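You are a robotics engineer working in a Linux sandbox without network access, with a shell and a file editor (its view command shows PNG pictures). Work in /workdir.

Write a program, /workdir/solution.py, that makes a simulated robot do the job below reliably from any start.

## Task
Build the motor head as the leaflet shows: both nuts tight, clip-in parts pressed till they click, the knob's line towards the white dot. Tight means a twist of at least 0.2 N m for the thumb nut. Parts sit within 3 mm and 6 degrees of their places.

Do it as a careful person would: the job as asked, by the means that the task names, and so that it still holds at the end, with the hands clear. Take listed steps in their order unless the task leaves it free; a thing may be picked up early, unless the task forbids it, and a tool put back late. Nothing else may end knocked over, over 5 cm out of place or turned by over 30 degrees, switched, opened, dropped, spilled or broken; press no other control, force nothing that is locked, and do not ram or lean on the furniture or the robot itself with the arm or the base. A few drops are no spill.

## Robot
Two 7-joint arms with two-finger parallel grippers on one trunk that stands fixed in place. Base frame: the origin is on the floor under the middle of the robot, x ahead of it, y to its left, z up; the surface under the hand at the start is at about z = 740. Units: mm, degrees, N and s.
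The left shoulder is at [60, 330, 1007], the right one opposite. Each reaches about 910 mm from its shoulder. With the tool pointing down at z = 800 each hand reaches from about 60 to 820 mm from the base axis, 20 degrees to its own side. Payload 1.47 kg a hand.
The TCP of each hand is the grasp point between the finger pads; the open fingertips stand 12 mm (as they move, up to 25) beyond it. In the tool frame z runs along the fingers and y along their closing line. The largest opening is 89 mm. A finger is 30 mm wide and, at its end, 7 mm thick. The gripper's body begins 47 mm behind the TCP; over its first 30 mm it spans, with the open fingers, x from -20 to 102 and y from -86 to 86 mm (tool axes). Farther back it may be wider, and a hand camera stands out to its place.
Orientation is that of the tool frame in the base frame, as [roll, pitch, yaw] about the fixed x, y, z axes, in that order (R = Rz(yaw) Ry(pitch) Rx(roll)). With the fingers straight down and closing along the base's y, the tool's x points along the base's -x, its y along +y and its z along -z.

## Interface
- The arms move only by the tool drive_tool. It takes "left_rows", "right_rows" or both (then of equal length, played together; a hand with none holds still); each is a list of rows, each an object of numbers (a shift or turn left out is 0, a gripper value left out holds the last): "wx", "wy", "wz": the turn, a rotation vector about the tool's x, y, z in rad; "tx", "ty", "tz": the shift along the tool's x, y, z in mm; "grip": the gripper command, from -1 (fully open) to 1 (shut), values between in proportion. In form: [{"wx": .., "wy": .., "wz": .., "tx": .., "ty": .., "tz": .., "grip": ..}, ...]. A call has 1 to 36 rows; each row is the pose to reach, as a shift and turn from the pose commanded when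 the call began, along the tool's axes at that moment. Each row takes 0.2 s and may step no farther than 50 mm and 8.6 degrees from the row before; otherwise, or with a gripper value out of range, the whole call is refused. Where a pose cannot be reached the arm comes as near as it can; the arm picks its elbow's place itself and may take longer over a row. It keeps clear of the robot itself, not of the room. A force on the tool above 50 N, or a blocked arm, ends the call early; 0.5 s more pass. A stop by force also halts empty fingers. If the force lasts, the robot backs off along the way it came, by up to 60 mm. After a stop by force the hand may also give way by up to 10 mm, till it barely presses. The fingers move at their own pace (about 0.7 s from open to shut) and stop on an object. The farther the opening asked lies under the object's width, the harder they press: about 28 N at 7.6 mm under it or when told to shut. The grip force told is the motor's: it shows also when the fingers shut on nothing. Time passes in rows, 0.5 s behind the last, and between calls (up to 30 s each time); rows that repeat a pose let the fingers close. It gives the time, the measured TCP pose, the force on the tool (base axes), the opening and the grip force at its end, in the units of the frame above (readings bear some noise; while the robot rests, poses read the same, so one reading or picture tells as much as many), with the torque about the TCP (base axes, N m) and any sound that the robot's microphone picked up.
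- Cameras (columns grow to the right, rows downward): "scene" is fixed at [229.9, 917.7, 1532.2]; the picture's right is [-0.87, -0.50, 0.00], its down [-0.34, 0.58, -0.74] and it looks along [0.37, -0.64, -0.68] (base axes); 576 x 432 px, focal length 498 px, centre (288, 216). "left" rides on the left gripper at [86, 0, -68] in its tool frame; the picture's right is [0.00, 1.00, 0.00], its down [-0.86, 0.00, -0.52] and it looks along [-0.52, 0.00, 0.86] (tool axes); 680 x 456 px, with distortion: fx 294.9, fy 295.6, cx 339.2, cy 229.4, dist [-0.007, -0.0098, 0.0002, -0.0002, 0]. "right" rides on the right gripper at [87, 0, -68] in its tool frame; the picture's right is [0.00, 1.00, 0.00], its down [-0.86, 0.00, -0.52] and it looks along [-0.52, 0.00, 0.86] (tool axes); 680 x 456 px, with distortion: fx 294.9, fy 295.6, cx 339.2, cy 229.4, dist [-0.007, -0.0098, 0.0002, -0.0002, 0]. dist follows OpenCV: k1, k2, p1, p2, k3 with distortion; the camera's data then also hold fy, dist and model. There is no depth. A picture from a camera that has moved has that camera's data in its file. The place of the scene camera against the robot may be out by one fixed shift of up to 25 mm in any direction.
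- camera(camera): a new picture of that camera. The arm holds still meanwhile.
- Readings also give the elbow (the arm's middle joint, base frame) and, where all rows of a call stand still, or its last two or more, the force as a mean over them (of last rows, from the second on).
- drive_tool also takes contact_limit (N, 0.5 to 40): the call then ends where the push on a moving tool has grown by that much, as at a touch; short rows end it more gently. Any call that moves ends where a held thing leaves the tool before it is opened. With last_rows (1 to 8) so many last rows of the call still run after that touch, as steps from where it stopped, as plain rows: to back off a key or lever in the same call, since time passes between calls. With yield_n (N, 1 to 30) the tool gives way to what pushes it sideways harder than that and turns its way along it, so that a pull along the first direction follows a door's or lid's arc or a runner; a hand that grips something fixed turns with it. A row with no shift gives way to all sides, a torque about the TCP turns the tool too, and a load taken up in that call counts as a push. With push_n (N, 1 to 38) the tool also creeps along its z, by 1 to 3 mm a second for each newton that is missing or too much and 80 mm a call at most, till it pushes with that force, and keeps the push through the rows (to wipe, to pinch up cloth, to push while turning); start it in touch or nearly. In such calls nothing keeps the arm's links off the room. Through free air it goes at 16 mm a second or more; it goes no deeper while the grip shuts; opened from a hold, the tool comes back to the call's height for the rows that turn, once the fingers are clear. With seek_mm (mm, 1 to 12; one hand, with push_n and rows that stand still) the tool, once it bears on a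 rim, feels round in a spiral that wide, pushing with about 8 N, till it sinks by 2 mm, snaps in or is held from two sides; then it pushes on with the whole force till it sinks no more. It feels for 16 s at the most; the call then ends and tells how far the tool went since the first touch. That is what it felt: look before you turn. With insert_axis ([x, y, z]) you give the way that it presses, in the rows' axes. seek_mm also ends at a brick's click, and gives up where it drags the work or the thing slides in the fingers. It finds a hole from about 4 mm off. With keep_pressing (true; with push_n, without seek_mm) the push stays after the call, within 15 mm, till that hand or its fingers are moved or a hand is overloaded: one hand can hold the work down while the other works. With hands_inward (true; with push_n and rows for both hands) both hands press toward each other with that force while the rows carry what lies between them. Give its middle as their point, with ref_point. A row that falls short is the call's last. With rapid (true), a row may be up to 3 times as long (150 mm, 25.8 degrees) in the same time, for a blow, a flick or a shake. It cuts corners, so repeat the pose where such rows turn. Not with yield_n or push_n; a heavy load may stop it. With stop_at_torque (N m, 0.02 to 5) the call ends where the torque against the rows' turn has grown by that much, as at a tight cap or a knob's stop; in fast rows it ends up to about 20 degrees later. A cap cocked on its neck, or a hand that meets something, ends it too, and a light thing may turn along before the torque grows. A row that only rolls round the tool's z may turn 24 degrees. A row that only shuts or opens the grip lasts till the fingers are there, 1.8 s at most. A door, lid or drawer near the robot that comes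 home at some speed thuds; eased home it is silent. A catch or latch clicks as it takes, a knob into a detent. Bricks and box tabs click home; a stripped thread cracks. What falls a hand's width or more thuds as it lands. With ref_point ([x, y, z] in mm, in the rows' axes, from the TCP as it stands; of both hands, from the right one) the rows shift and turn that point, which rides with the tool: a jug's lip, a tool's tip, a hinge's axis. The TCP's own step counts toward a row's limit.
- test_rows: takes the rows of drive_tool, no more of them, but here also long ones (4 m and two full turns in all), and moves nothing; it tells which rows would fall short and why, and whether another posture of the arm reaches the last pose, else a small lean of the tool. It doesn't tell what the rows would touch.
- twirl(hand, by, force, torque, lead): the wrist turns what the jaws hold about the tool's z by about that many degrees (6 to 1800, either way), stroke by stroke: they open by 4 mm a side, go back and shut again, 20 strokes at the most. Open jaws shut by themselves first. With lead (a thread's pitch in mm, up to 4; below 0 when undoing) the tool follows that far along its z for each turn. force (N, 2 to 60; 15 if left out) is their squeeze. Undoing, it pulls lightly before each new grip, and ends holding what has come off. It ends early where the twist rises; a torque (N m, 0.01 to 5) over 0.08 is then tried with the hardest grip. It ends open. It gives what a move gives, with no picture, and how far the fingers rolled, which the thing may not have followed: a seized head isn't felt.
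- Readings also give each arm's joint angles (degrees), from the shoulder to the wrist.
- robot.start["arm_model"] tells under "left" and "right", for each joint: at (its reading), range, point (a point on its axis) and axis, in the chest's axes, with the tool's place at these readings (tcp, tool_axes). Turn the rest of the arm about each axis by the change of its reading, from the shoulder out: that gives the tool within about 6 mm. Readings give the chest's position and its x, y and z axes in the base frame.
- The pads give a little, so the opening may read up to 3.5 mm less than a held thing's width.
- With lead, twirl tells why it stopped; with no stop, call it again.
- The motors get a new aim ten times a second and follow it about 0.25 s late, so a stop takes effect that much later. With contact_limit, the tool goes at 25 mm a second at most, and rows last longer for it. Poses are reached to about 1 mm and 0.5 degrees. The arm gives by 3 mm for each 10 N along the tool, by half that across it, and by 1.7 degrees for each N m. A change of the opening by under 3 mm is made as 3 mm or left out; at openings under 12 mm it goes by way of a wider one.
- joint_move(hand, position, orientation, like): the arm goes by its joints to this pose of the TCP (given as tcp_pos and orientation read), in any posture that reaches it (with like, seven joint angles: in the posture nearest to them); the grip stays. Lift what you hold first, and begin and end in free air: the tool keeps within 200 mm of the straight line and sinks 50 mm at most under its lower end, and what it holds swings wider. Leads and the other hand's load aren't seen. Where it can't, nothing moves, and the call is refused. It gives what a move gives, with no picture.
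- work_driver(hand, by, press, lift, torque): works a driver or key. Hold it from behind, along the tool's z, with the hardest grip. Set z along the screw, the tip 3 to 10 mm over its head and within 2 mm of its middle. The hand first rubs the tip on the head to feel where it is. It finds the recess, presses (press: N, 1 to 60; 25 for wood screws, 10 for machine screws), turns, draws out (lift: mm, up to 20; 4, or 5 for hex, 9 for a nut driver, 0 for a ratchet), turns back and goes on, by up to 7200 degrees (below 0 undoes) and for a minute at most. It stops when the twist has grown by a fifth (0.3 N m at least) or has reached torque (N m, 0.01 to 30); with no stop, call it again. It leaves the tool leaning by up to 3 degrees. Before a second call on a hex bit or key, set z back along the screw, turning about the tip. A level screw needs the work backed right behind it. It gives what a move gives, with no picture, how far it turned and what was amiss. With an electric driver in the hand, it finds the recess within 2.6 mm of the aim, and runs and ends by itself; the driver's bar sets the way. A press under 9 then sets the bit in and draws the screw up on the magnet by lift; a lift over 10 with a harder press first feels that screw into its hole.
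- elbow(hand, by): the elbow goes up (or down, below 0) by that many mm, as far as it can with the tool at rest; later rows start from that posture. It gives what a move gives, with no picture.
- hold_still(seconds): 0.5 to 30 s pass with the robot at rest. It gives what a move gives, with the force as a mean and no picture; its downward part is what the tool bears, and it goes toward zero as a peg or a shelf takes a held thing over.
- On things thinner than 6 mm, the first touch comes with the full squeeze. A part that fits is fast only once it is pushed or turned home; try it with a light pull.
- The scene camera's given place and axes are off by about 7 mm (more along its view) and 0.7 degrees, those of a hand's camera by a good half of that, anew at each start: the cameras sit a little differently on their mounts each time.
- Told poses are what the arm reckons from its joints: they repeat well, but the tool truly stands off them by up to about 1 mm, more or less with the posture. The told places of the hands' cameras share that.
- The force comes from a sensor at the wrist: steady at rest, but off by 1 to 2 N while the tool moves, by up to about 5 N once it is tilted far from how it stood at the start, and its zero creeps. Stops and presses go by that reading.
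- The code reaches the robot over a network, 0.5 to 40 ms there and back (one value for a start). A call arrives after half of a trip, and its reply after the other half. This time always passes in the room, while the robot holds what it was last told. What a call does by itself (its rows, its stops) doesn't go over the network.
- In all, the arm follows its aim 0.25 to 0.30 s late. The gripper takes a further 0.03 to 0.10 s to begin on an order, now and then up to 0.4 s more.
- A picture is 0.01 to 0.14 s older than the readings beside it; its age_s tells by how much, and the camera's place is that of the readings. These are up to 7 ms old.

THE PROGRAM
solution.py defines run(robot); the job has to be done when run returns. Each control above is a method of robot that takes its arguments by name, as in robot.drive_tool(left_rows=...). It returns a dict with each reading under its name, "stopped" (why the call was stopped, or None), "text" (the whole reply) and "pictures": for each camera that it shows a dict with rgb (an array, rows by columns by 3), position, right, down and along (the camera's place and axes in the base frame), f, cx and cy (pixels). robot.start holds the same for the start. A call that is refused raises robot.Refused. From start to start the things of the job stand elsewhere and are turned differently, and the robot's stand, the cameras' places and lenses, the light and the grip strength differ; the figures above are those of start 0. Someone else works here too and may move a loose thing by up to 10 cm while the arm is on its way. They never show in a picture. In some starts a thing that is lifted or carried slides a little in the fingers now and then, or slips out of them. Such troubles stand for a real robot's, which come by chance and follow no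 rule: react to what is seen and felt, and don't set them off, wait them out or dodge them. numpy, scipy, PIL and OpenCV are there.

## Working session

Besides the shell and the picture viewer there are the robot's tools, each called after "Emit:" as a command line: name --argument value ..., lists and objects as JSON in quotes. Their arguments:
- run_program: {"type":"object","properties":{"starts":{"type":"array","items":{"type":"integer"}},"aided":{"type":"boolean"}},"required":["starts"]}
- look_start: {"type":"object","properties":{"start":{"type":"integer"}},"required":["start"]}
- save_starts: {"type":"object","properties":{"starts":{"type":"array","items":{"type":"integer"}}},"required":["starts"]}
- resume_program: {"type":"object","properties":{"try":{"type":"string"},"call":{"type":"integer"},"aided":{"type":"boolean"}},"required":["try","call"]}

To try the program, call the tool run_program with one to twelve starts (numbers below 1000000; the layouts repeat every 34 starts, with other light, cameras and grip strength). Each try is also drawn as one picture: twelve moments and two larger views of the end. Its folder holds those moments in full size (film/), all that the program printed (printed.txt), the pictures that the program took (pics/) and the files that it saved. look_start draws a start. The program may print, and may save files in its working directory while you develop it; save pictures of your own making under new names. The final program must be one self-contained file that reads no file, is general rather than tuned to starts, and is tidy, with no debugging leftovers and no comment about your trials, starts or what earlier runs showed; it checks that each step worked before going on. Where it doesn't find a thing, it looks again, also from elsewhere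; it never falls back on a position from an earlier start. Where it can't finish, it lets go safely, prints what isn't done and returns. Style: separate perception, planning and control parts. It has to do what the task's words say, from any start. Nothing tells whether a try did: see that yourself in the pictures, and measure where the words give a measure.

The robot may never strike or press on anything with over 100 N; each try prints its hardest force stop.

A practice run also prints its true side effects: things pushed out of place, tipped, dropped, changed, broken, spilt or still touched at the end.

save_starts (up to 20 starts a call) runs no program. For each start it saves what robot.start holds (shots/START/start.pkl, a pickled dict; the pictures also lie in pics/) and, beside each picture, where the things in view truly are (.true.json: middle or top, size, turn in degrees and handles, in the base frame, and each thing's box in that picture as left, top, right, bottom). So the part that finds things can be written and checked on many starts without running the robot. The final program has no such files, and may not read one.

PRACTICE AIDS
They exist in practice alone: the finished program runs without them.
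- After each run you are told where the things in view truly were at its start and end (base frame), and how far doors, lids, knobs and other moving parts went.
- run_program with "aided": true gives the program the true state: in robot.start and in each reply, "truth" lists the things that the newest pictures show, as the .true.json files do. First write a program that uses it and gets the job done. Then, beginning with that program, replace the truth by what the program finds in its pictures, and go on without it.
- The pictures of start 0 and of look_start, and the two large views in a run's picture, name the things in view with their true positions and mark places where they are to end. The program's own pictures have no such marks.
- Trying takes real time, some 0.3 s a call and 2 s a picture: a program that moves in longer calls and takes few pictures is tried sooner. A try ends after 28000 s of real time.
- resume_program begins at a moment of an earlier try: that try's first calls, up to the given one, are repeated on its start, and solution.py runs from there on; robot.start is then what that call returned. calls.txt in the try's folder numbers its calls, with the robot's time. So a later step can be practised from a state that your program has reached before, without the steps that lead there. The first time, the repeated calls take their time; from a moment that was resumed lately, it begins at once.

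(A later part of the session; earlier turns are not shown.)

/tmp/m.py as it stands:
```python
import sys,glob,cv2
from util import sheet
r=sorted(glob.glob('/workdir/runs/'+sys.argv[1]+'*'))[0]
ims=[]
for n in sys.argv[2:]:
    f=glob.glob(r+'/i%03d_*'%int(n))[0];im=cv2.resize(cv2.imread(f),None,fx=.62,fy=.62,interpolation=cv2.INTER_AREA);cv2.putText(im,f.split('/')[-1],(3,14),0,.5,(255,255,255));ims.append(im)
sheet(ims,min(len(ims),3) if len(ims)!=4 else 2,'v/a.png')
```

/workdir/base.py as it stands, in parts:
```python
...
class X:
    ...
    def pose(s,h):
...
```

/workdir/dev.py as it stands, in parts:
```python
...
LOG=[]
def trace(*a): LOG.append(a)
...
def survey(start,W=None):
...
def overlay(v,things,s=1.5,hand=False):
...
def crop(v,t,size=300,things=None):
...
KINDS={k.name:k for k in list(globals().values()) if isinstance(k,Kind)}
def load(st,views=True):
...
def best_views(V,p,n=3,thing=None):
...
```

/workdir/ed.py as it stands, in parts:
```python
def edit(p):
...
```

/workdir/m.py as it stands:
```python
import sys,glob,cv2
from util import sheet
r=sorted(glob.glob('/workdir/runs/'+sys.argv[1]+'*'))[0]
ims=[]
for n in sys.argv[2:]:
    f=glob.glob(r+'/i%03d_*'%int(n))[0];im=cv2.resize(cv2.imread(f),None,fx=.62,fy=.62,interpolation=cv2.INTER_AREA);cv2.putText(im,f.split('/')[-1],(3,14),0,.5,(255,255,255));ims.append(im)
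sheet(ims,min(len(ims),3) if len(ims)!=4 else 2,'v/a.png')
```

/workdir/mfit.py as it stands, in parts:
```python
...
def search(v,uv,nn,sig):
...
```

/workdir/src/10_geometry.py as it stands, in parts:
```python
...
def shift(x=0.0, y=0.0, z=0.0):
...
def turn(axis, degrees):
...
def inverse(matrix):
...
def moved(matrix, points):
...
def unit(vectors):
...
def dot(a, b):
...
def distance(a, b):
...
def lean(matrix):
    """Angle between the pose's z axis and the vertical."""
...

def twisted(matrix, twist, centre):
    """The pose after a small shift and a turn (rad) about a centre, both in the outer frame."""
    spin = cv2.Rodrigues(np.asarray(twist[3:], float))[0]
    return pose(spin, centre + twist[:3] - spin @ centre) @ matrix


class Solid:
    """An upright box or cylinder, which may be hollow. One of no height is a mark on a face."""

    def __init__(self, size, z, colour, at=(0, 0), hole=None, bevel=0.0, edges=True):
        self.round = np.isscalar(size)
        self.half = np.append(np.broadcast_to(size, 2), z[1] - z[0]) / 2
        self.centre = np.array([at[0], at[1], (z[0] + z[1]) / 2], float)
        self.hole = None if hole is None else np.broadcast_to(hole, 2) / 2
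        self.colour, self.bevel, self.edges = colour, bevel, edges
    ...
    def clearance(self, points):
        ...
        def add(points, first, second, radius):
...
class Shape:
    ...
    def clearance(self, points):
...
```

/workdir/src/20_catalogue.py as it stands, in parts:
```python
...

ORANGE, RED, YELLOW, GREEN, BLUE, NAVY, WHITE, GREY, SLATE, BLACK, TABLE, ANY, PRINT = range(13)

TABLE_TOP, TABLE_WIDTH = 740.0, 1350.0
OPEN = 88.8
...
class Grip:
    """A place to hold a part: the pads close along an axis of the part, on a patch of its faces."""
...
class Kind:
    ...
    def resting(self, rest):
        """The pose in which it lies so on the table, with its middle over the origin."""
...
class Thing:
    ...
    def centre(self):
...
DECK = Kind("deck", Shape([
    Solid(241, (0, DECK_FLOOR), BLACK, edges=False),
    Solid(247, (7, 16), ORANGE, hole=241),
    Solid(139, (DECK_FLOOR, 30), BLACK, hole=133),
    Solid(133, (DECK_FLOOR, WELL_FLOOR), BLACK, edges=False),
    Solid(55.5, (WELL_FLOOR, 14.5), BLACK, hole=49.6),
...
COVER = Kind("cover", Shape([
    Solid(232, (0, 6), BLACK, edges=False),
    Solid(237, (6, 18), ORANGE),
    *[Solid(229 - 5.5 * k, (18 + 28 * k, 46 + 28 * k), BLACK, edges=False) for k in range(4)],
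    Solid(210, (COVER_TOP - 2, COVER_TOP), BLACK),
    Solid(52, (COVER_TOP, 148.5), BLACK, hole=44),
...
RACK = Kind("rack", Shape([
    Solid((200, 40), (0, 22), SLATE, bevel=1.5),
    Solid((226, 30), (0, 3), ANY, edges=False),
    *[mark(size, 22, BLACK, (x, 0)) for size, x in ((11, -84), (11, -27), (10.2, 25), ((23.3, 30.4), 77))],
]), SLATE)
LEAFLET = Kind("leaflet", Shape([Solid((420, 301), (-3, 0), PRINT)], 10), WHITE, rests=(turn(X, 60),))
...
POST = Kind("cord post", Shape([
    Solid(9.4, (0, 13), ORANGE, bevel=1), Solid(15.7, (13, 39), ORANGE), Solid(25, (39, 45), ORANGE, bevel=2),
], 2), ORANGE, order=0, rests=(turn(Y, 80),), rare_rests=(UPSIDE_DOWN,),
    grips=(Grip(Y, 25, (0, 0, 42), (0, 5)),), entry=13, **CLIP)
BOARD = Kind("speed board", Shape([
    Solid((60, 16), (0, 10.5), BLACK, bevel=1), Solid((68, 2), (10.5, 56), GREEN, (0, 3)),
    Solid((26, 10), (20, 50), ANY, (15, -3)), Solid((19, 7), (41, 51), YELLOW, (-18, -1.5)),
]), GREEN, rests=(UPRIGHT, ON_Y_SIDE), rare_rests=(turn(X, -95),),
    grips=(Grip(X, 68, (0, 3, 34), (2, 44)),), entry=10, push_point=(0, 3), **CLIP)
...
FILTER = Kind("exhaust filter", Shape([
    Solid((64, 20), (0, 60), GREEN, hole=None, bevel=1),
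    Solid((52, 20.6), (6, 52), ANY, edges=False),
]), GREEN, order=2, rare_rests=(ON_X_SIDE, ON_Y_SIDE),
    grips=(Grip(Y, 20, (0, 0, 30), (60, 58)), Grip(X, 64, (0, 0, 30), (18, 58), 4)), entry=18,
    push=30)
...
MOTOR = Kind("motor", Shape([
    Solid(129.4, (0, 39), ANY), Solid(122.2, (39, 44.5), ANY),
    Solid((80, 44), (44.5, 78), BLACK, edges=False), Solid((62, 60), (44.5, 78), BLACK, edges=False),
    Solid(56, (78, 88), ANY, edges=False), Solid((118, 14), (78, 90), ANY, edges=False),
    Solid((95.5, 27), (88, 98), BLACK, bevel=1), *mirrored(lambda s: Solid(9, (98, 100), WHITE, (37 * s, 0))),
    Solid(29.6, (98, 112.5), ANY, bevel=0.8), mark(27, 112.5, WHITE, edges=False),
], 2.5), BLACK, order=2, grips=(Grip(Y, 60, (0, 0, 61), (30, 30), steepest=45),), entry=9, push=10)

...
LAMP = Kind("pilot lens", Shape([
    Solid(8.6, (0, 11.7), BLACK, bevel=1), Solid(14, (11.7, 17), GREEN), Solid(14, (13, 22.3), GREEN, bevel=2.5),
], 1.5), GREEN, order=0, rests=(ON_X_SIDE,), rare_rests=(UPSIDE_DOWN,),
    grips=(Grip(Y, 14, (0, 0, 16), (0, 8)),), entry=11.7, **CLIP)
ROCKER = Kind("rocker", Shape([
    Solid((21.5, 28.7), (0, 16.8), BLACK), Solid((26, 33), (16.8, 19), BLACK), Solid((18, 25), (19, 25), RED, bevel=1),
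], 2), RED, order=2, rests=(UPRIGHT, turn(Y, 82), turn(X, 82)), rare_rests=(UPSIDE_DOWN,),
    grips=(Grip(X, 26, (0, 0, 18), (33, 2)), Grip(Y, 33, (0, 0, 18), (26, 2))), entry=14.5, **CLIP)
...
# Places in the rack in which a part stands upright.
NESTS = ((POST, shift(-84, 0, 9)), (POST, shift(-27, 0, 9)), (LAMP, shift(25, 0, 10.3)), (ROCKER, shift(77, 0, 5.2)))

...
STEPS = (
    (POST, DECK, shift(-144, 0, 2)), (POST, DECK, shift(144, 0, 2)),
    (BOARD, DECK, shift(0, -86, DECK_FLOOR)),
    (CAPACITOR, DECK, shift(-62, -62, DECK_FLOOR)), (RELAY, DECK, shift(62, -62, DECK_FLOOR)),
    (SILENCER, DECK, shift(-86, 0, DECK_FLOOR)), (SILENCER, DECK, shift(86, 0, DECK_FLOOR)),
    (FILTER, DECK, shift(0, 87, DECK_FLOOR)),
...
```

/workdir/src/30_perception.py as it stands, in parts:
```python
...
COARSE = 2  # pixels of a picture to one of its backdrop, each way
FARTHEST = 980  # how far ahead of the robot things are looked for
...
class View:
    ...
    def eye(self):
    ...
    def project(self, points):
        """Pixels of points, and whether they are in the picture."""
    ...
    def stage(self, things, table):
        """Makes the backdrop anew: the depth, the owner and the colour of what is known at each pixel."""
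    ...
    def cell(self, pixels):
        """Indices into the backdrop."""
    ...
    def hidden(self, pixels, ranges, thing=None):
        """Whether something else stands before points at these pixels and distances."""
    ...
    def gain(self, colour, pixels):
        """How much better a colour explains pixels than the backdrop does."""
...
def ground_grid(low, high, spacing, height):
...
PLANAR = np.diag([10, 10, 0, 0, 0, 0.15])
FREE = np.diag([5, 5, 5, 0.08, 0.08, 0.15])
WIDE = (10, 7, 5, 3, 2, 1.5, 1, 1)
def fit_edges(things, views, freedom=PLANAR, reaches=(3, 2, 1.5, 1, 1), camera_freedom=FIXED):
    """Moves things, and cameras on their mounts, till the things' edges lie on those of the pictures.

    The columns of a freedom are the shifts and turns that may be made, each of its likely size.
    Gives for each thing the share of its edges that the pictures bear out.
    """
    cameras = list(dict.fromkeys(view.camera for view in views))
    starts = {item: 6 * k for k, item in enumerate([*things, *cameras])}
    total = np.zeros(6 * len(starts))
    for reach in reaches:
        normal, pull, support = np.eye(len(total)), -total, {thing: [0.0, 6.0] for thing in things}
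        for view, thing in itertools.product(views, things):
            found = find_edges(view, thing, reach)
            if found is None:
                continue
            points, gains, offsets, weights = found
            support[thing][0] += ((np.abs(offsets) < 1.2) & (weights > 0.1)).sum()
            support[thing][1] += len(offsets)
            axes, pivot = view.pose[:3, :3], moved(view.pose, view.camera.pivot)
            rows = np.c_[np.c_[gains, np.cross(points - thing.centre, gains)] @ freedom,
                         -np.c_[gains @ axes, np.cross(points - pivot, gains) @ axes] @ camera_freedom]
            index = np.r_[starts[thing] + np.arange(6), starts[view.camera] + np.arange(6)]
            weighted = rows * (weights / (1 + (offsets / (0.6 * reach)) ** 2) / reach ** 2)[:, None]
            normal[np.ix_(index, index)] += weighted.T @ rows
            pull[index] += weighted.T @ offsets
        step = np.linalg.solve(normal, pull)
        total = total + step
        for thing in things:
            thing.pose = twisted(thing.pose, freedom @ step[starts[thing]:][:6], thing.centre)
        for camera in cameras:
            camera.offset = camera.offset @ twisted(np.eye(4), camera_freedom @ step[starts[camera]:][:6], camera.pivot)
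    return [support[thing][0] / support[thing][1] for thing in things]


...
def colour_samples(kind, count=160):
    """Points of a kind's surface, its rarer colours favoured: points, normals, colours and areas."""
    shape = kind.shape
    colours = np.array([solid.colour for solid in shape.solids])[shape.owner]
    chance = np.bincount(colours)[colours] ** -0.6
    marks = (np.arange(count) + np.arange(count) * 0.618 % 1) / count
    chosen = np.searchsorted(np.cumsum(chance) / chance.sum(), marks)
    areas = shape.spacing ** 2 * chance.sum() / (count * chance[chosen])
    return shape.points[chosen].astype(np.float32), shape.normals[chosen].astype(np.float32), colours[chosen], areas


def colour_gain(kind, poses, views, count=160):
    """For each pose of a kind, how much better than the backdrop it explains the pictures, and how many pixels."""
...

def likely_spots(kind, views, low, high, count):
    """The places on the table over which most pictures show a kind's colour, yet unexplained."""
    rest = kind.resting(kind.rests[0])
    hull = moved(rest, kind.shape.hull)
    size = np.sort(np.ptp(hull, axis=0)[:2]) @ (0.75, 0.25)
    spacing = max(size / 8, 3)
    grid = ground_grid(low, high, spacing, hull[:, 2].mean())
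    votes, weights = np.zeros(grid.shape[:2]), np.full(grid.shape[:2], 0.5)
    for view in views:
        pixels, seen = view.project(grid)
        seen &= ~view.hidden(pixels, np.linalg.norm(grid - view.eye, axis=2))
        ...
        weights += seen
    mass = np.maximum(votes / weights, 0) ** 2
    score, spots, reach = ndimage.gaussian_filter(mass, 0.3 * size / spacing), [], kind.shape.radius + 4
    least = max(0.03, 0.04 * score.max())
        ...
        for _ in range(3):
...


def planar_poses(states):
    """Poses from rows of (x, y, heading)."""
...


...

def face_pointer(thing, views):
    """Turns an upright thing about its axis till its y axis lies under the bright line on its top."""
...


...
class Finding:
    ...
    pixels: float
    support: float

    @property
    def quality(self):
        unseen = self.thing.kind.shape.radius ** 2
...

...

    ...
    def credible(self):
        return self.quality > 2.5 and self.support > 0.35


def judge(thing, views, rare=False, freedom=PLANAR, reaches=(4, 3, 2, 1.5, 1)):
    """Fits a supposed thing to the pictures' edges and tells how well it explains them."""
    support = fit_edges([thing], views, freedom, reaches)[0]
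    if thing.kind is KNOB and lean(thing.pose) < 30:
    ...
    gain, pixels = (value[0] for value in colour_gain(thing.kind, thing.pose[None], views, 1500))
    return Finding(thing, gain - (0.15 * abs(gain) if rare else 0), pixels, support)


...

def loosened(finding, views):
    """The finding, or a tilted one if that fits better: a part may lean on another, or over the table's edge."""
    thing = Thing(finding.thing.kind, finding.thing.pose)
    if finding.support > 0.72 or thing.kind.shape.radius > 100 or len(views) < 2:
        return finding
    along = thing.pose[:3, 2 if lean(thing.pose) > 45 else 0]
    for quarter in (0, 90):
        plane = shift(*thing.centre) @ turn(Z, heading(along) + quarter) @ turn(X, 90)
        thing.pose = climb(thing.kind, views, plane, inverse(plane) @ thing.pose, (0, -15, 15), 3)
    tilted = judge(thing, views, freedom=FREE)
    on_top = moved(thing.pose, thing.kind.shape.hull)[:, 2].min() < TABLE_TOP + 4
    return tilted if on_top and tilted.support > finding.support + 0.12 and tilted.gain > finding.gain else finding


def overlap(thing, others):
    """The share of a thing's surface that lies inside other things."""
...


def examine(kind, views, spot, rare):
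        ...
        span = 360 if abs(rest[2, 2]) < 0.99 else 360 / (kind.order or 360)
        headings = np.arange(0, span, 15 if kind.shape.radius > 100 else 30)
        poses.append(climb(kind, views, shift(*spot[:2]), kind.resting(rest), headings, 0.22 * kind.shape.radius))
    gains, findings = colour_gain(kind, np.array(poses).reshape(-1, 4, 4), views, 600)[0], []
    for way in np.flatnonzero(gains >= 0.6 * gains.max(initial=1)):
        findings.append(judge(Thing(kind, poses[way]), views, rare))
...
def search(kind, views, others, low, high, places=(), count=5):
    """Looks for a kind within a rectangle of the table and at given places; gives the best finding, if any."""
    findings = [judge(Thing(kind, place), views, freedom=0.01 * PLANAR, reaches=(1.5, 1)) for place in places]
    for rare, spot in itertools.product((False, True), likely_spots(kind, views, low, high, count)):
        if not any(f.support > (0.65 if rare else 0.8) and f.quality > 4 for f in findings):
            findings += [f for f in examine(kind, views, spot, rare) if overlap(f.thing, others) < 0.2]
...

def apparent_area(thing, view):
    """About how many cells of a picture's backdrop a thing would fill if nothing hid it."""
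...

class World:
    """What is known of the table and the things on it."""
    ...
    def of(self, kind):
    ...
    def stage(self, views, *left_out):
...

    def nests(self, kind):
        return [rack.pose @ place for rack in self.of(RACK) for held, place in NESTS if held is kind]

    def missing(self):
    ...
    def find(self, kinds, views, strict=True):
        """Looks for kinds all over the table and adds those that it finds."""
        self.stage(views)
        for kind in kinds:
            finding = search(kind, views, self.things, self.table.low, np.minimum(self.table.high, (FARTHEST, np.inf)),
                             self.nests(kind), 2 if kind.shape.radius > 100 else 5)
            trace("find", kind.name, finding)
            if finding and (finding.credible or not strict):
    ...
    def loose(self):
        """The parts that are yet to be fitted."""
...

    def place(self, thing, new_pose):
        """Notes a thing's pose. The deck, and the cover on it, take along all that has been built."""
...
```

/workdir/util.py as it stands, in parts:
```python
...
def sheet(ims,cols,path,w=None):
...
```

```bash
cd /workdir
cat > /tmp/t1.py <<'EOF'
from dev import *
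names='ORANGE RED YELLOW GREEN BLUE NAVY WHITE GREY SLATE BLACK TABLE ANY'.split()
H={};ims=[]
for st in range(34,68,3):
    W,V,_=load(st);W.stage(V)
    for kind in (MOTOR,FILTER,BOARD):
        t=W.of(kind)[0];sh=kind.shape
        for v in V:
            P=moved(t.pose,sh.points);px,seen=v.project(P);r=np.linalg.norm(P-v.eye,axis=1)
            seen&=np.abs(v.depth[v.cell(px)]-r)<4
            lab=v.colours[v.cell(px)]
            for k in range(len(sh.solids)):
                for top in (0,1):
                    m=seen&(sh.owner==k)&((sh.normals[:,2]>.5)==top)
                    H.setdefault((kind.name,k,top),np.zeros(12))[:]+=np.bincount(lab[m],minlength=12)
    t=W.of(MOTOR)[0]
    if st<46:
        for v in best_views(V,t.centre,3): ims.append(crop(v,t,260))
for k,h in H.items():
    if h.sum()>300: print(k,int(h.sum()),' '.join('%s %.2f'%(n,x) for n,x in zip(names,h/h.sum()) if x>.03))
sheet(ims,6,'v/a.png')
EOF
./py /tmp/t1.py
```

```text
('motor', 0, 0) 81685 TABLE 0.95
('motor', 0, 1) 12994 WHITE 0.08 GREY 0.43 SLATE 0.09 TABLE 0.37
('motor', 1, 0) 15350 WHITE 0.18 GREY 0.59 SLATE 0.10 TABLE 0.11
('motor', 1, 1) 72915 WHITE 0.19 GREY 0.45 SLATE 0.28 BLACK 0.04
('motor', 2, 0) 17139 SLATE 0.47 BLACK 0.46
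('motor', 2, 1) 6565 SLATE 0.38 BLACK 0.49 TABLE 0.08
('motor', 3, 0) 27528 GREY 0.16 SLATE 0.50 BLACK 0.30 TABLE 0.03
('motor', 3, 1) 10310 ORANGE 0.05 GREY 0.06 SLATE 0.43 BLACK 0.24 TABLE 0.19
('motor', 4, 0) 8456 ORANGE 0.63 BLACK 0.05 TABLE 0.27
('motor', 4, 1) 9864 ORANGE 0.26 SLATE 0.09 BLACK 0.26 TABLE 0.34
('motor', 5, 0) 7402 ORANGE 0.05 YELLOW 0.09 GREY 0.04 SLATE 0.10 BLACK 0.19 TABLE 0.42 ANY 0.08
('motor', 5, 1) 3368 ORANGE 0.05 YELLOW 0.56 TABLE 0.30 ANY 0.05
('motor', 6, 0) 16934 YELLOW 0.04 SLATE 0.08 BLACK 0.67 TABLE 0.19
('motor', 6, 1) 21272 SLATE 0.14 BLACK 0.77 TABLE 0.05
('motor', 7, 0) 1008 GREY 0.29 SLATE 0.47 BLACK 0.22
('motor', 7, 1) 992 WHITE 0.04 GREY 0.55 SLATE 0.37 BLACK 0.04
('motor', 8, 0) 949 GREY 0.36 SLATE 0.46 BLACK 0.17
('motor', 8, 1) 936 WHITE 0.04 GREY 0.59 SLATE 0.33 BLACK 0.03
('motor', 9, 0) 9144 WHITE 0.03 GREY 0.22 SLATE 0.30 BLACK 0.25 TABLE 0.19
('motor', 9, 1) 1762 WHITE 0.25 GREY 0.62 SLATE 0.09 TABLE 0.04
('motor', 10, 1) 7490 WHITE 0.44 GREY 0.55
('exhaust filter', 0, 0) 19332 GREEN 0.72 GREY 0.05 SLATE 0.03 BLACK 0.04 ANY 0.15
('exhaust filter', 0, 1) 10196 GREEN 0.99
('exhaust filter', 1, 0) 13119 GREEN 0.06 GREY 0.33 SLATE 0.38 BLACK 0.09 ANY 0.09
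('speed board', 0, 0) 10994 SLATE 0.04 BLACK 0.65 TABLE 0.27
('speed board', 0, 1) 2310 GREEN 0.26 SLATE 0.05 BLACK 0.57 TABLE 0.04 ANY 0.05
('speed board', 1, 0) 37520 GREEN 0.86 ANY 0.07
('speed board', 1, 1) 1414 YELLOW 0.04 GREEN 0.60 GREY 0.13 ANY 0.21
('speed board', 2, 0) 2573 GREEN 0.25 GREY 0.06 SLATE 0.09 BLACK 0.08 TABLE 0.43 ANY 0.05
('speed board', 2, 1) 974 GREEN 0.18 WHITE 0.27 GREY 0.45 SLATE 0.07
('speed board', 3, 0) 664 YELLOW 0.70 GREEN 0.27
('speed board', 3, 1) 425 YELLOW 0.76 GREEN 0.22
```

View /workdir/v/a.png

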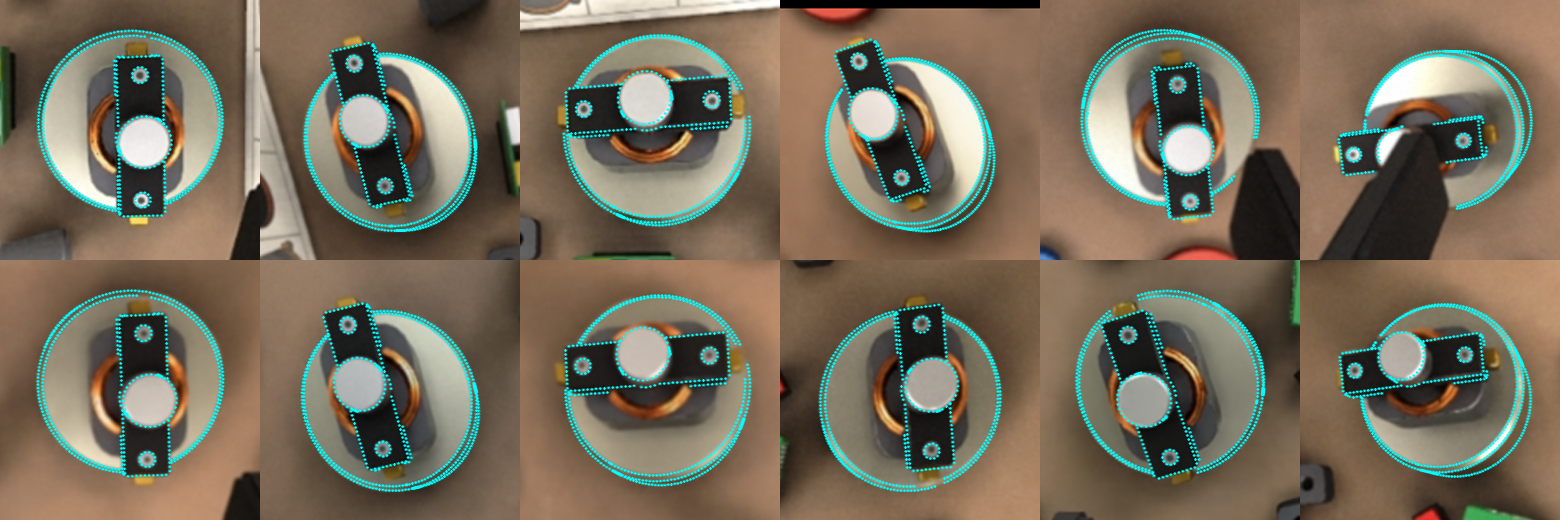

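```bash
cd /workdir && cat ed.py && cp -r src /workdir/src_ctx4 && cat > /tmp/e.py <<'EOF'
from ed import edit
rep,cut=edit('10')
cut('def twisted(','class Solid:','''def twisted(matrix, twist, centre):
    """Poses after small shifts and turns (rad) about centres, all in the outer frame."""
    change = np.tile(np.eye(4), twist.shape[:-1] + (1, 1))
    spin = Rotation.from_rotvec(twist[..., 3:].reshape(-1, 3)).as_matrix().reshape(twist.shape[:-1] + (3, 3))
    change[..., :3, :3], change[..., :3, 3] = spin, centre + twist[..., :3] - dot(spin, centre[..., None, :])
    return change @ matrix


''')
rep,cut=edit('20')
rep('''    Solid(129.4, (0, 39), ANY), Solid(122.2, (39, 44.5), ANY),
    Solid((80, 44), (44.5, 78), BLACK, edges=False), Solid((62, 60), (44.5, 78), BLACK, edges=False),''','''    Solid(129.4, (0, 39), MIRROR), Solid(122.2, (39, 44.5), GREY),
    Solid((80, 44), (44.5, 78), SLATE, edges=False), Solid((62, 60), (44.5, 78), SLATE, edges=False),''')
rep('], 2.5), BLACK, order=2, grips=(Grip(Y, 60','], 2.5), SLATE, order=2, grips=(Grip(Y, 60')
rep('TABLE, ANY, PRINT = range(13)\n','TABLE, ANY, PRINT = range(13)\nMIRROR = TABLE\n')
rep,cut=edit('30')
rep('chance = np.bincount(colours)[colours] ** -0.6','chance = np.bincount(colours)[colours] ** -0.6 * (colours != MIRROR)')
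cut('def planar_poses(','def face_pointer(','''def sliding(stride):
    """The moves of a thing that lies on the table."""
    return np.diag([stride, stride, 0, 0, 0, 0.2])[[0, 1, 5]]


def tumbling(stride):
    """The moves of a thing that may lie anyhow."""
    return np.diag([stride] * 3 + [0.25] * 3)


def climb(kind, views, starts, moves):
    """The pose that best explains the colours, found from some poses on by ever smaller shifts and turns."""
    def nudged(poses, amounts):
        return twisted(poses, amounts @ moves, poses[..., :3, :3] @ kind.shape.centre + poses[..., :3, 3])
    poses, steps = np.array(starts), np.ones((len(starts), len(moves)))
    signs = np.vstack([np.zeros(len(moves)), np.eye(len(moves)), -np.eye(len(moves))])
    for kept, samples in [(len(poses), 120)] * 4 + [(10, 250)] * 3 + [(4, 600)] * 4 + [(1, 1500)] * 4:
        poses, steps = poses[:kept], steps[:kept]
        trials = nudged(poses[:, None], signs * steps[:, None]).reshape(-1, 4, 4)
        gains = colour_gain(kind, trials, views, samples)[0].reshape(-1, len(signs))
        rise = np.maximum(gains[:, 1:] - gains[:, :1], 0)
        move = (rise > 0.3 * rise.max(1, keepdims=True)) @ signs[1:]
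        order = np.argsort(-gains.max(1))
        poses, steps = nudged(poses, move * steps)[order], (steps * np.where(move != 0, 0.9, 0.65))[order]
    return poses[0]


''')
cut('def loosened(','def overlap(','''def loosened(finding, views):
    """The finding, or a tilted one if that fits better: a part may lean on another, or over the table's edge."""
    kind, start = finding.thing.kind, finding.thing.pose
    if finding.support > 0.72 or kind.shape.radius > 100 or len(views) < 2:
        return finding
    leaning = twisted(start, np.vstack([np.zeros(6), tumbling(0)[3:], -tumbling(0)[3:]]), finding.thing.centre)
    tilted = judge(Thing(kind, climb(kind, views, leaning, tumbling(3))), views, freedom=FREE)
    on_top = moved(tilted.thing.pose, kind.shape.hull)[:, 2].min() < TABLE_TOP + 4
    return tilted if on_top and tilted.support > finding.support + 0.12 and tilted.gain > finding.gain else finding


''')
rep('''        headings = np.arange(0, span, 15 if kind.shape.radius > 100 else 30)
        poses.append(climb(kind, views, shift(*spot[:2]), kind.resting(rest), headings, 0.22 * kind.shape.radius))
''','''        headings = np.arange(0, span, 15 if kind.shape.radius > 100 else 30)
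        starts = [shift(*spot[:2]) @ turn(Z, angle) @ kind.resting(rest) for angle in headings]
        poses.append(climb(kind, views, starts, sliding(0.22 * kind.shape.radius)))
''')
rep('''    findings = [judge(Thing(kind, place), views, freedom=0.01 * PLANAR, reaches=(1.5, 1)) for place in places]
''','''    findings = [judge(thing, views, freedom=0.01 * PLANAR, reaches=(1.5, 1))
                for thing in (Thing(kind, place) for place in places) if overlap(thing, others) < 0.4]
''')
cut('def apparent_area(','class World:','''def search_aloft(kind, views, others, low, high):
    """Looks for a kind that may lie anyhow on top of other things, within a rectangle; gives the best finding."""
    spacing = max(kind.shape.radius / 5, 4)
    grid = np.stack([ground_grid(low, high, spacing, z) for z in np.arange(TABLE_TOP, TABLE_TOP + 190, spacing)])
    score = ndimage.gaussian_filter(colour_votes(kind, views, grid) * (clearance(grid, others, 1) > 0), 1.2)
    turns, findings = [pose(r) @ shift(*-kind.shape.centre) for r in Rotation.create_group("I").as_matrix()], []
    for _ in range(3):
        spot = grid[np.unravel_index(score.argmax(), score.shape)]
        score *= np.linalg.norm(grid - spot, axis=-1) > kind.shape.radius
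        rough = climb(kind, views, shift(*spot) @ np.array(turns), tumbling(0.25 * kind.shape.radius))
        middle = moved(rough, kind.shape.centre)
        for starts in ([rough], shift(*middle) @ np.array(turns)):
            thing = Thing(kind, climb(kind, views, starts, tumbling(0.08 * kind.shape.radius)))
            findings.append(judge(thing, views, freedom=FREE))
    return max((f for f in findings if overlap(f.thing, others) < 0.25), key=lambda f: f.weight, default=None)


def apparent_area(thing, view):
    """About how many cells of a picture's backdrop a thing would fill if nothing hid it."""
    shape = thing.kind.shape
    area = np.prod(np.sort(shape.high - shape.low)[:2])
    return area * (view.focal[0] / COARSE / np.linalg.norm(thing.centre - view.eye)) ** 2


def outline_change(view, before, after):
    """How far the outline of a thing lies, on average, from that of another in a picture (mm)."""
    masks = []
    for thing in (before, after):
        view.stage([thing], None)
        masks.append(view.owner == id(thing))
    rim = masks[0] & ~ndimage.binary_erosion(masks[0])
    cell = COARSE * np.linalg.norm(before.centre - view.eye) / view.focal[0]
    return cell * (masks[0] ^ masks[1]).sum() / max(rim.sum(), 10)


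''')
cut('def likely_spots(','    score, spots, reach =','''def colour_votes(kind, views, points):
    """How well the pictures agree that a kind's colour, yet unexplained, is at some points."""
    votes, weights = np.zeros(points.shape[:-1]), np.full(points.shape[:-1], 0.5)
    for view in views:
        pixels, seen = view.project(points)
        seen &= ~view.hidden(pixels, np.linalg.norm(points - view.eye, axis=-1))
        votes += seen * np.maximum(view.gain(kind.colour, pixels), -1.5)
        weights += seen
    return np.maximum(votes / weights, 0) ** 2


def likely_spots(kind, views, low, high, count):
    """The places on the table where a kind may well lie."""
    hull = moved(kind.resting(kind.rests[0]), kind.shape.hull)
    size = np.sort(np.ptp(hull, axis=0)[:2]) @ (0.75, 0.25)
    spacing = max(size / 8, 3)
    grid = ground_grid(low, high, spacing, hull[:, 2].mean())
    mass = colour_votes(kind, views, grid)
''')
rep('''    def nests(self, kind):
        return [rack.pose @ place for rack in self.of(RACK) for held, place in NESTS if held is kind]
''','''    def berths(self, kind, places):
        """Those of some places that take a kind: the thing that each belongs to, and the place in its frame."""
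        return [(base, place) for taken, base_kind, place in places if taken is kind for base in self.of(base_kind)]
''')
rep('''        for kind in kinds:
            finding = search(kind, views, self.things, self.table.low, np.minimum(self.table.high, (FARTHEST, np.inf)),
                             self.nests(kind), 2 if kind.shape.radius > 100 else 5)
''','''        low, high = self.table.low, np.minimum(self.table.high, (FARTHEST, np.inf))
        for kind in kinds:
            nests = [rack.pose @ place for rack, place in self.berths(kind, NESTS)]
            finding = search(kind, views, self.things, low, high, nests, 2 if kind.shape.radius > 100 else 5)
''')
cut('    def place(self',None,'''    def built(self):
        """The deck and what has been fitted to it."""
        return [*self.of(DECK), *self.seats]

    def base(self):
        """The thing by which the whole of what has been built is followed."""
        return [thing for thing in self.built() if thing.kind in (DECK, COVER)][-1]

    def place(self, thing, new_pose):
        """Notes a thing's pose. The deck, and the cover on it, take along all that has been built."""
        change = new_pose @ inverse(thing.pose)
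        for other in self.built() if thing in self.built() and thing.kind in (DECK, COVER) else [thing]:
            other.pose = change @ other.pose

    def track(self, thing, views):
        """Fits a thing to fresh pictures near its known place; False if they show that it isn't there."""
        self.stage(views, thing)
        kind = thing.kind
        usual = np.diag([3, 3, 0, 0, 0, 2 / kind.shape.radius if thing in self.loose() else 0.002])
        best = judge(Thing(kind, thing.pose), views, freedom=usual, reaches=(5, 3, 2, 1.5, 1, 1))
        if best.edges < 20:
            return True
        if best.support < 0.7:
            starts = thing.pose, climb(kind, views, [thing.pose], sliding(5))
            other = max((judge(Thing(kind, start), views, reaches=WIDE) for start in starts), key=lambda f: f.support)
            best = other if other.support > best.support + 0.08 else best
        trace("track", thing, best, views)
        if best.support + 0.05 * np.clip(best.quality, 0, 4) < 0.62:
            return False
        self.place(thing, best.thing.pose)
        return True

    def gone(self, view):
        """The things in whose places a picture shows the bare table."""
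        self.stage([view])
        bare, gone = view.colours == TABLE, []
        for thing in [self.base(), *self.loose()]:
            core = ndimage.binary_erosion((view.owner == id(thing)) & (view.shown < TABLE), iterations=2)
            trace("gone", thing, core.sum(), bare[core].sum())
            if bare[core].sum() > max(0.35 * core.sum(), 8):
                gone.append(thing)
        return gone

    def showing(self, thing, views):
        """The pictures that should show a good part of a thing."""
        self.stage(views, *(self.seats if thing.kind is DECK else ()))
        return [view for view in views if (view.owner == id(thing)).sum() > 0.25 * apparent_area(thing, view)]

    def review(self, views):
        """Checks all things against fresh pictures, and looks in them for those that have gone."""
        base = self.base()
        seen, known = self.showing(base, views), base.pose
        if len(seen) > 1 and not self.track(base, seen):
            self.stage(seen, *self.built())
            starts = [shift(x, y) @ known for x, y in itertools.product(range(-80, 81, 40), repeat=2)]
            self.place(base, climb(base.kind, seen, starts, sliding(15)))
            if not self.track(base, seen):
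                self.place(base, known)
        for thing in self.loose():
            seen = self.showing(thing, views)
            if len(seen) > 1 and not self.track(thing, seen):
                self.things.remove(thing)
        self.find(self.missing(), views)

    def refind(self, kind, views, spot):
        """Looks for a missing kind about a spot: on the table, in or over its seats, and on top of other things."""
        self.stage(views)
        low, high = spot[:2] - 170, spot[:2] + 170
        places = [base.pose @ shift(z=height) @ place for base, place in self.berths(kind, NESTS + STEPS)
                  for height in np.arange(0, kind.entry, 2)]
        best = search(kind, views, self.things, low, high, places)
        if best is None or not best.sure:
            aloft = search_aloft(kind, views, self.things, low, high)
            best = aloft if best is None or aloft and aloft.weight > 1.1 * best.weight else best
        trace("refind", kind.name, best, views)
        if best and best.credible:
            self.add(best.thing, views)

    def seen_in_hand(self, part, view):
        """The part as a picture shows it between the fingers, where it can only slide and turn in the pads' plane."""
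        self.stage([view], part)
        kind, closing = part.kind, view.hand.pose[:3, 1]
        across = unit(np.cross(closing, part.centre - view.eye))
        axes = np.kron(np.eye(2), np.stack([across, closing, np.cross(across, closing)], 1))
        freedom = axes @ np.diag([2, 0.4, 2 * (kind.shape.radius > 60), 0.004, 0.05, 0.004])
        if kind.order == 1 and kind.grips[0].headings > 1:
            freedom[3:, 5] = 0.05 * part.pose[:3, 2]
        moves = (axes * (2, 0, 0, 0, 0.2, 0)).T[[0, 4]]
        slid = climb(kind, [view], twisted(part.pose, np.array([(0, 0), (0, 1), (0, -1)]) @ moves, part.centre), moves)
        kept = judge(Thing(kind, part.pose), [view], freedom=freedom)
        other = max((judge(Thing(kind, start), [view], freedom=1.5 * freedom, reaches=WIDE)
                     for start in (part.pose, slid)), key=lambda f: f.support)
        trace("hand", part, kept, other, view)
        return other if other.support > kept.support + 0.15 and other.gain > kept.gain else kept
''')
rep('''    Gives for each thing the share of its edges that the pictures bear out.''','''    Gives for each thing how many points of its edges the pictures bear out, and how many they should show.''')
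rep('{thing: [0.0, 6.0] for thing in things}','{thing: np.zeros(2) for thing in things}')
rep('''            support[thing][0] += ((np.abs(offsets) < 1.2) & (weights > 0.1)).sum()
            support[thing][1] += len(offsets)
''','''            support[thing] += ((np.abs(offsets) < 1.2) & (weights > 0.1)).sum(), len(offsets)
''')
rep('return [support[thing][0] / support[thing][1] for thing in things]','return list(support.values())')
rep('''    support: float

''','''    support: float
    edges: float

''')
rep('''        return self.quality > 2.5 and self.support > 0.35
''','''        return self.quality > 2.5 and self.support > 0.35

    @property
    def sure(self):
        return self.quality > 4 and self.support > 0.65
''')
rep('support = fit_edges([thing], views, freedom, reaches)[0]','borne_out, edges = fit_edges([thing], views, freedom, reaches)[0]')
rep('if rare else 0), pixels, support)','if rare else 0), pixels, borne_out / (edges + 6), edges)')
rep('''        if not any(f.support > (0.65 if rare else 0.8) and f.quality > 4 for f in findings):''','''        if not any(f.sure and (rare or f.support > 0.8) for f in findings):''')
rep,cut=edit('20')
rep('NESTS = ((POST, shift(-84, 0, 9)), (POST, shift(-27, 0, 9)), (LAMP, shift(25, 0, 10.3)), (ROCKER, shift(77, 0, 5.2)))','''NESTS = ((POST, RACK, shift(-84, 0, 9)), (POST, RACK, shift(-27, 0, 9)),
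         (LAMP, RACK, shift(25, 0, 10.3)), (ROCKER, RACK, shift(77, 0, 5.2)))''')
EOF
./py /tmp/e.py && cat t_survey.py
```

```text
def edit(p):
    import glob
    p=glob.glob('/workdir/src/%s*'%p)[0] if p[0].isdigit() else p
    def rep(a,b):
        s=open(p).read();assert s.count(a)==1,(a,s.count(a));open(p,'w').write(s.replace(a,b))
    def cut(a,b,new):
        s=open(p).read();assert s.count(a)==1,(a,s.count(a));i=s.index(a);j=s.index(b,i+1) if b else len(s);open(p,'w').write(s[:i]+new+s[j:])
    return rep,cut
from dev import *
for st in map(int,sys.argv[1:]):
    W=World();V,cams,truth=survey(st,W);t=time.time();LOG.clear()
    W.survey(V);out=[]
    for _,n,f in LOG[len(LANDMARKS):]:
        if f is None: out.append(n+' NONE');continue
        th=f.thing;tr=[a for a in truth if NAMES.get(a['name']) is th.kind]
        e=min([np.linalg.norm(th.centre-a['centre']) for a in tr],default=-1)
        if e>2.5 or (f.quality<3.5 or f.support<.6) and th.kind not in(MOTOR,LEAFLET): out.append('%s q%.1f s%.2f l%d e%.0f'%(n,f.quality,f.support,lean(th.pose),e))
    print(st,round(time.time()-t),[k.name for k in W.missing()],'; '.join(out),flush=True)
    pickle.dump(({h:(c.offset,c.pivot) for h,c in cams.items()},(W.table.low,W.table.high),[(t.kind.name,t.pose) for t in W.things]),open(f'worlds/{st}.pkl','wb'))
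```

```bash
cd /workdir; grep -c "def refind" src/30_perception.py; cp -r worlds worlds_old; (./py t_survey.py $(seq 34 50) > /tmp/s1.txt 2>&1 & ./py t_survey.py $(seq 51 67) > /tmp/s2.txt 2>&1; wait); cat /tmp/s1.txt /tmp/s2.txt | cut -c1-250
```

```text
1
/workdir/src/30_perception.py:297: RuntimeWarning: divide by zero encountered in divide
  areas = shape.spacing ** 2 * chance.sum() / (count * chance[chosen])
/workdir/src/30_perception.py:316: RuntimeWarning: invalid value encountered in multiply
  weights = seen * areas * facing * view.focal.prod()
34 31 ['motor'] motor NONE; speed board q3.4 s0.84 l0 e0; motor NONE
35 31 ['motor'] gasket q6.6 s0.92 l0 e3; motor NONE; silencer q3.0 s0.91 l0 e1; motor NONE
36 28 ['motor'] exhaust filter q2.3 s0.37 l90 e47; motor NONE; motor NONE
37 28 ['motor'] motor NONE; motor NONE
38 28 ['motor'] motor NONE; motor NONE
39 32 ['motor'] motor NONE; motor NONE
40 31 ['motor'] motor NONE; motor NONE
41 33 ['motor'] motor NONE; motor NONE
42 29 ['motor'] motor NONE; motor NONE
43 27 ['motor'] motor NONE; motor NONE
44 29 ['motor', 'rocker'] motor NONE; rocker NONE; motor NONE; rocker NONE
/workdir/src/30_perception.py:317: RuntimeWarning: invalid value encountered in add
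  gains[rows] += dot(weights, view.gain(colours, pixels))
45 30 ['motor', 'rocker'] motor NONE; rocker NONE; motor NONE; rocker NONE
46 33 ['motor', 'rocker'] motor NONE; rocker NONE; motor NONE; rocker NONE
47 37 ['motor', 'rocker'] motor NONE; rocker NONE; motor NONE; rocker NONE
48 34 ['motor'] motor NONE; motor NONE
49 33 ['motor', 'rocker'] motor NONE; rocker NONE; motor NONE; rocker NONE
50 31 ['motor'] motor NONE; motor NONE
/workdir/src/30_perception.py:297: RuntimeWarning: divide by zero encountered in divide
  areas = shape.spacing ** 2 * chance.sum() / (count * chance[chosen])
/workdir/src/30_perception.py:316: RuntimeWarning: invalid value encountered in multiply
  weights = seen * areas * facing * view.focal.prod()
51 29 ['motor'] motor NONE; motor NONE
52 34 ['motor'] rack q2.3 s0.43 l0 e-1; motor NONE; cord post NONE; knob q3.3 s0.41 l0 e-1; motor NONE
/workdir/src/30_perception.py:317: RuntimeWarning: invalid value encountered in add
  gains[rows] += dot(weights, view.gain(colours, pixels))
53 26 ['motor'] motor NONE; motor NONE
54 34 ['motor'] motor NONE; motor NONE
55 33 ['motor', 'rocker'] motor NONE; speed board q3.4 s0.82 l0 e2; rocker NONE; motor NONE; rocker NONE
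56 29 ['motor'] motor NONE; motor NONE
57 29 ['motor'] motor NONE; vent cap q3.2 s0.87 l179 e-1; motor NONE
58 42 ['motor', 'silencer'] motor NONE; speed board q3.3 s0.72 l0 e1; silencer q2.2 s0.19 l0 e166; motor NONE; silencer q2.3 s0.21 l0 e170
59 38 ['motor', 'rocker'] motor NONE; rocker q2.8 s0.30 l179 e-1; motor NONE; rocker q2.7 s0.27 l179 e-1
60 32 ['motor', 'rocker'] motor NONE; rocker NONE; motor NONE; rocker NONE
61 29 ['motor'] motor NONE; motor NONE
62 25 ['motor'] motor NONE; motor NONE
63 30 ['motor'] motor NONE; motor NONE
64 26 ['motor'] motor NONE; motor NONE
65 36 ['motor', 'rocker'] motor NONE; rocker NONE; motor NONE; rocker NONE
66 31 ['motor'] gasket q5.8 s0.76 l0 e3; exhaust filter q4.7 s0.80 l0 e3; motor NONE; motor mount q6.0 s0.82 l0 e3; motor NONE
67 28 ['motor'] motor NONE; motor NONE
```

```bash
cd /workdir && cat > /tmp/e.py <<'EOF'
from ed import edit
rep,cut=edit('30')
rep('np.searchsorted(np.cumsum(chance) / chance.sum(), marks)','np.searchsorted(np.cumsum(chance) / chance.sum(), marks, "right")')
rep('''    findings = [judge(thing, views, freedom=0.01 * PLANAR, reaches=(1.5, 1))
                for thing in (Thing(kind, place) for place in places) if overlap(thing, others) < 0.4]
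''','''    findings = [judge(Thing(kind, place), views, freedom=0.01 * PLANAR, reaches=(1.5, 1)) for place in places
                if all(distance(other.pose, place) > 25 for other in others if other.kind is kind)]
''')
rep,cut=edit('t_survey.py')
rep("    print(st,round(time.time()-t)","""    old=pickle.load(open(f'worlds_old/{st}.pkl','rb'))[2]
    for n,p in old:
        d=min([np.linalg.norm(x.centre-Thing(KINDS[n],p).centre) for x in W.of(KINDS[n])],default=99)
        if d>2 and 'leaflet' not in n: out.append('CHANGED %s %.0f'%(n,d))
    print(st,round(time.time()-t)""")
rep("and th.kind not in(MOTOR,LEAFLET)","and th.kind not in(LEAFLET,)")
EOF
./py /tmp/e.py; (./py t_survey.py $(seq 34 50) > /tmp/s1.txt 2>&1 & ./py t_survey.py $(seq 51 67) > /tmp/s2.txt 2>&1; wait); cat /tmp/s1.txt /tmp/s2.txt | cut -c1-250
```

```text
34 31 [] speed board q3.4 s0.84 l0 e0
35 29 [] gasket q6.6 s0.91 l0 e3; silencer q3.0 s0.91 l0 e1
36 28 [] exhaust filter q2.3 s0.37 l90 e47
37 28 [] 
38 26 [] 
39 31 [] cover q4.1 s0.56 l0 e2
40 30 [] 
41 34 [] 
42 31 [] 
43 27 [] 
44 23 [] 
45 25 [] 
46 29 [] 
47 32 [] 
48 35 [] 
49 30 [] 
50 33 [] 
51 27 [] 
52 34 [] rack q2.3 s0.43 l0 e-1; cord post NONE; knob q3.3 s0.41 l0 e-1; CHANGED knob 457
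53 26 [] 
54 33 [] 
55 29 [] speed board q3.4 s0.82 l0 e2
56 29 [] 
57 31 [] vent cap q3.2 s0.88 l179 e-1
58 39 [] speed board q3.4 s0.73 l0 e1; silencer q2.7 s0.80 l0 e1
59 33 [] 
60 26 [] 
61 31 [] 
62 26 [] 
63 31 [] 
64 26 [] 
65 29 [] 
66 35 [] gasket q5.8 s0.75 l0 e3; exhaust filter q4.7 s0.79 l0 e3; motor mount q6.0 s0.82 l0 e3; CHANGED motor 2
67 29 [] 
```

```bash
cd /workdir && cat > /tmp/t2.py <<'EOF'
from dev import *
st=52;W=World();V,cams,truth=survey(st,W);LOG.clear();W.survey(V)
for _,n,f in LOG: print(n,f and 'q%.1f s%.2f %s l%.0f'%(f.quality,f.support,f.thing.centre.round(),lean(f.thing.pose)),end=' | ')
old=pickle.load(open(f'worlds_old/{st}.pkl','rb'))[2]
print([(n,p[:3,3].round()) for n,p in old if n in('rack','knob')])
W.stage(V);r=W.of(RACK)[0]
sheet([cv2.resize(overlay(v,W.things),None,fx=.62,fy=.62,interpolation=cv2.INTER_AREA) for v in [V[0],V[2],V[6],V[5]]],2,'v/a.png')
EOF
./py /tmp/t2.py
```

```text
leaflet q2.8 s0.44 [974. 211. 871.] l60 | cover q4.2 s0.71 [785. 668. 814.] l0 | deck q4.4 s0.74 [655. 280. 818.] l0 | rack q3.9 s0.74 [479. 280. 751.] l0 | gasket q6.1 s0.75 [ 765. -243.  745.] l0 | handle q5.5 s0.71 [478. -91. 753.] l90 | exhaust filter q5.5 s0.84 [582.  52. 770.] l0 | motor q3.8 s0.65 [747.  22. 796.] l0 | cover q4.7 s0.86 [785. 669. 814.] l0 | deck q4.8 s0.86 [655. 280. 818.] l0 | rack q2.3 s0.43 [902. 314. 751.] l0 | gasket q6.8 s0.93 [ 765. -243.  745.] l0 | handle q5.7 s0.78 [478. -91. 753.] l90 | exhaust filter q5.8 s0.92 [582.  52. 770.] l0 | motor q4.2 s0.79 [748.  22. 796.] l0 | speed board q5.7 s0.92 [ 711. -117.  748.] l90 | silencer q5.4 s0.91 [ 602. -129.  773.] l0 | silencer q5.4 s0.95 [609. -28. 773.] l0 | vent cap q5.7 s0.93 [571. 737. 748.] l0 | air filter pad q6.8 s0.89 [512. 541. 748.] l0 | motor mount q6.3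 s0.91 [ 900. -111.  748.] l0 | relay q6.4 s0.87 [817. 217. 751.] l90 | capacitor q6.2 s0.97 [ 644. -208.  751.] l90 | cord post q6.3 s0.85 [457. 474. 749.] l80 | cord post None | thumb nut q5.7 s0.89 [584. 542. 749.] l0 | thumb nut q5.8 s0.92 [451. 109. 749.] l0 | knob q3.3 s0.41 [894. 314. 749.] l0 | rocker q3.9 s0.75 [476. 142. 752.] l82 | pilot lens q5.4 s0.91 [499.  64. 747.] l90 | rack q4.3 s0.92 [479. 280. 751.] l0 | cord post q5.5 s0.79 [479. 364. 772.] l0 | [('rack', array([479., 280., 740.])), ('knob', array([584., 650., 740.]))]
```

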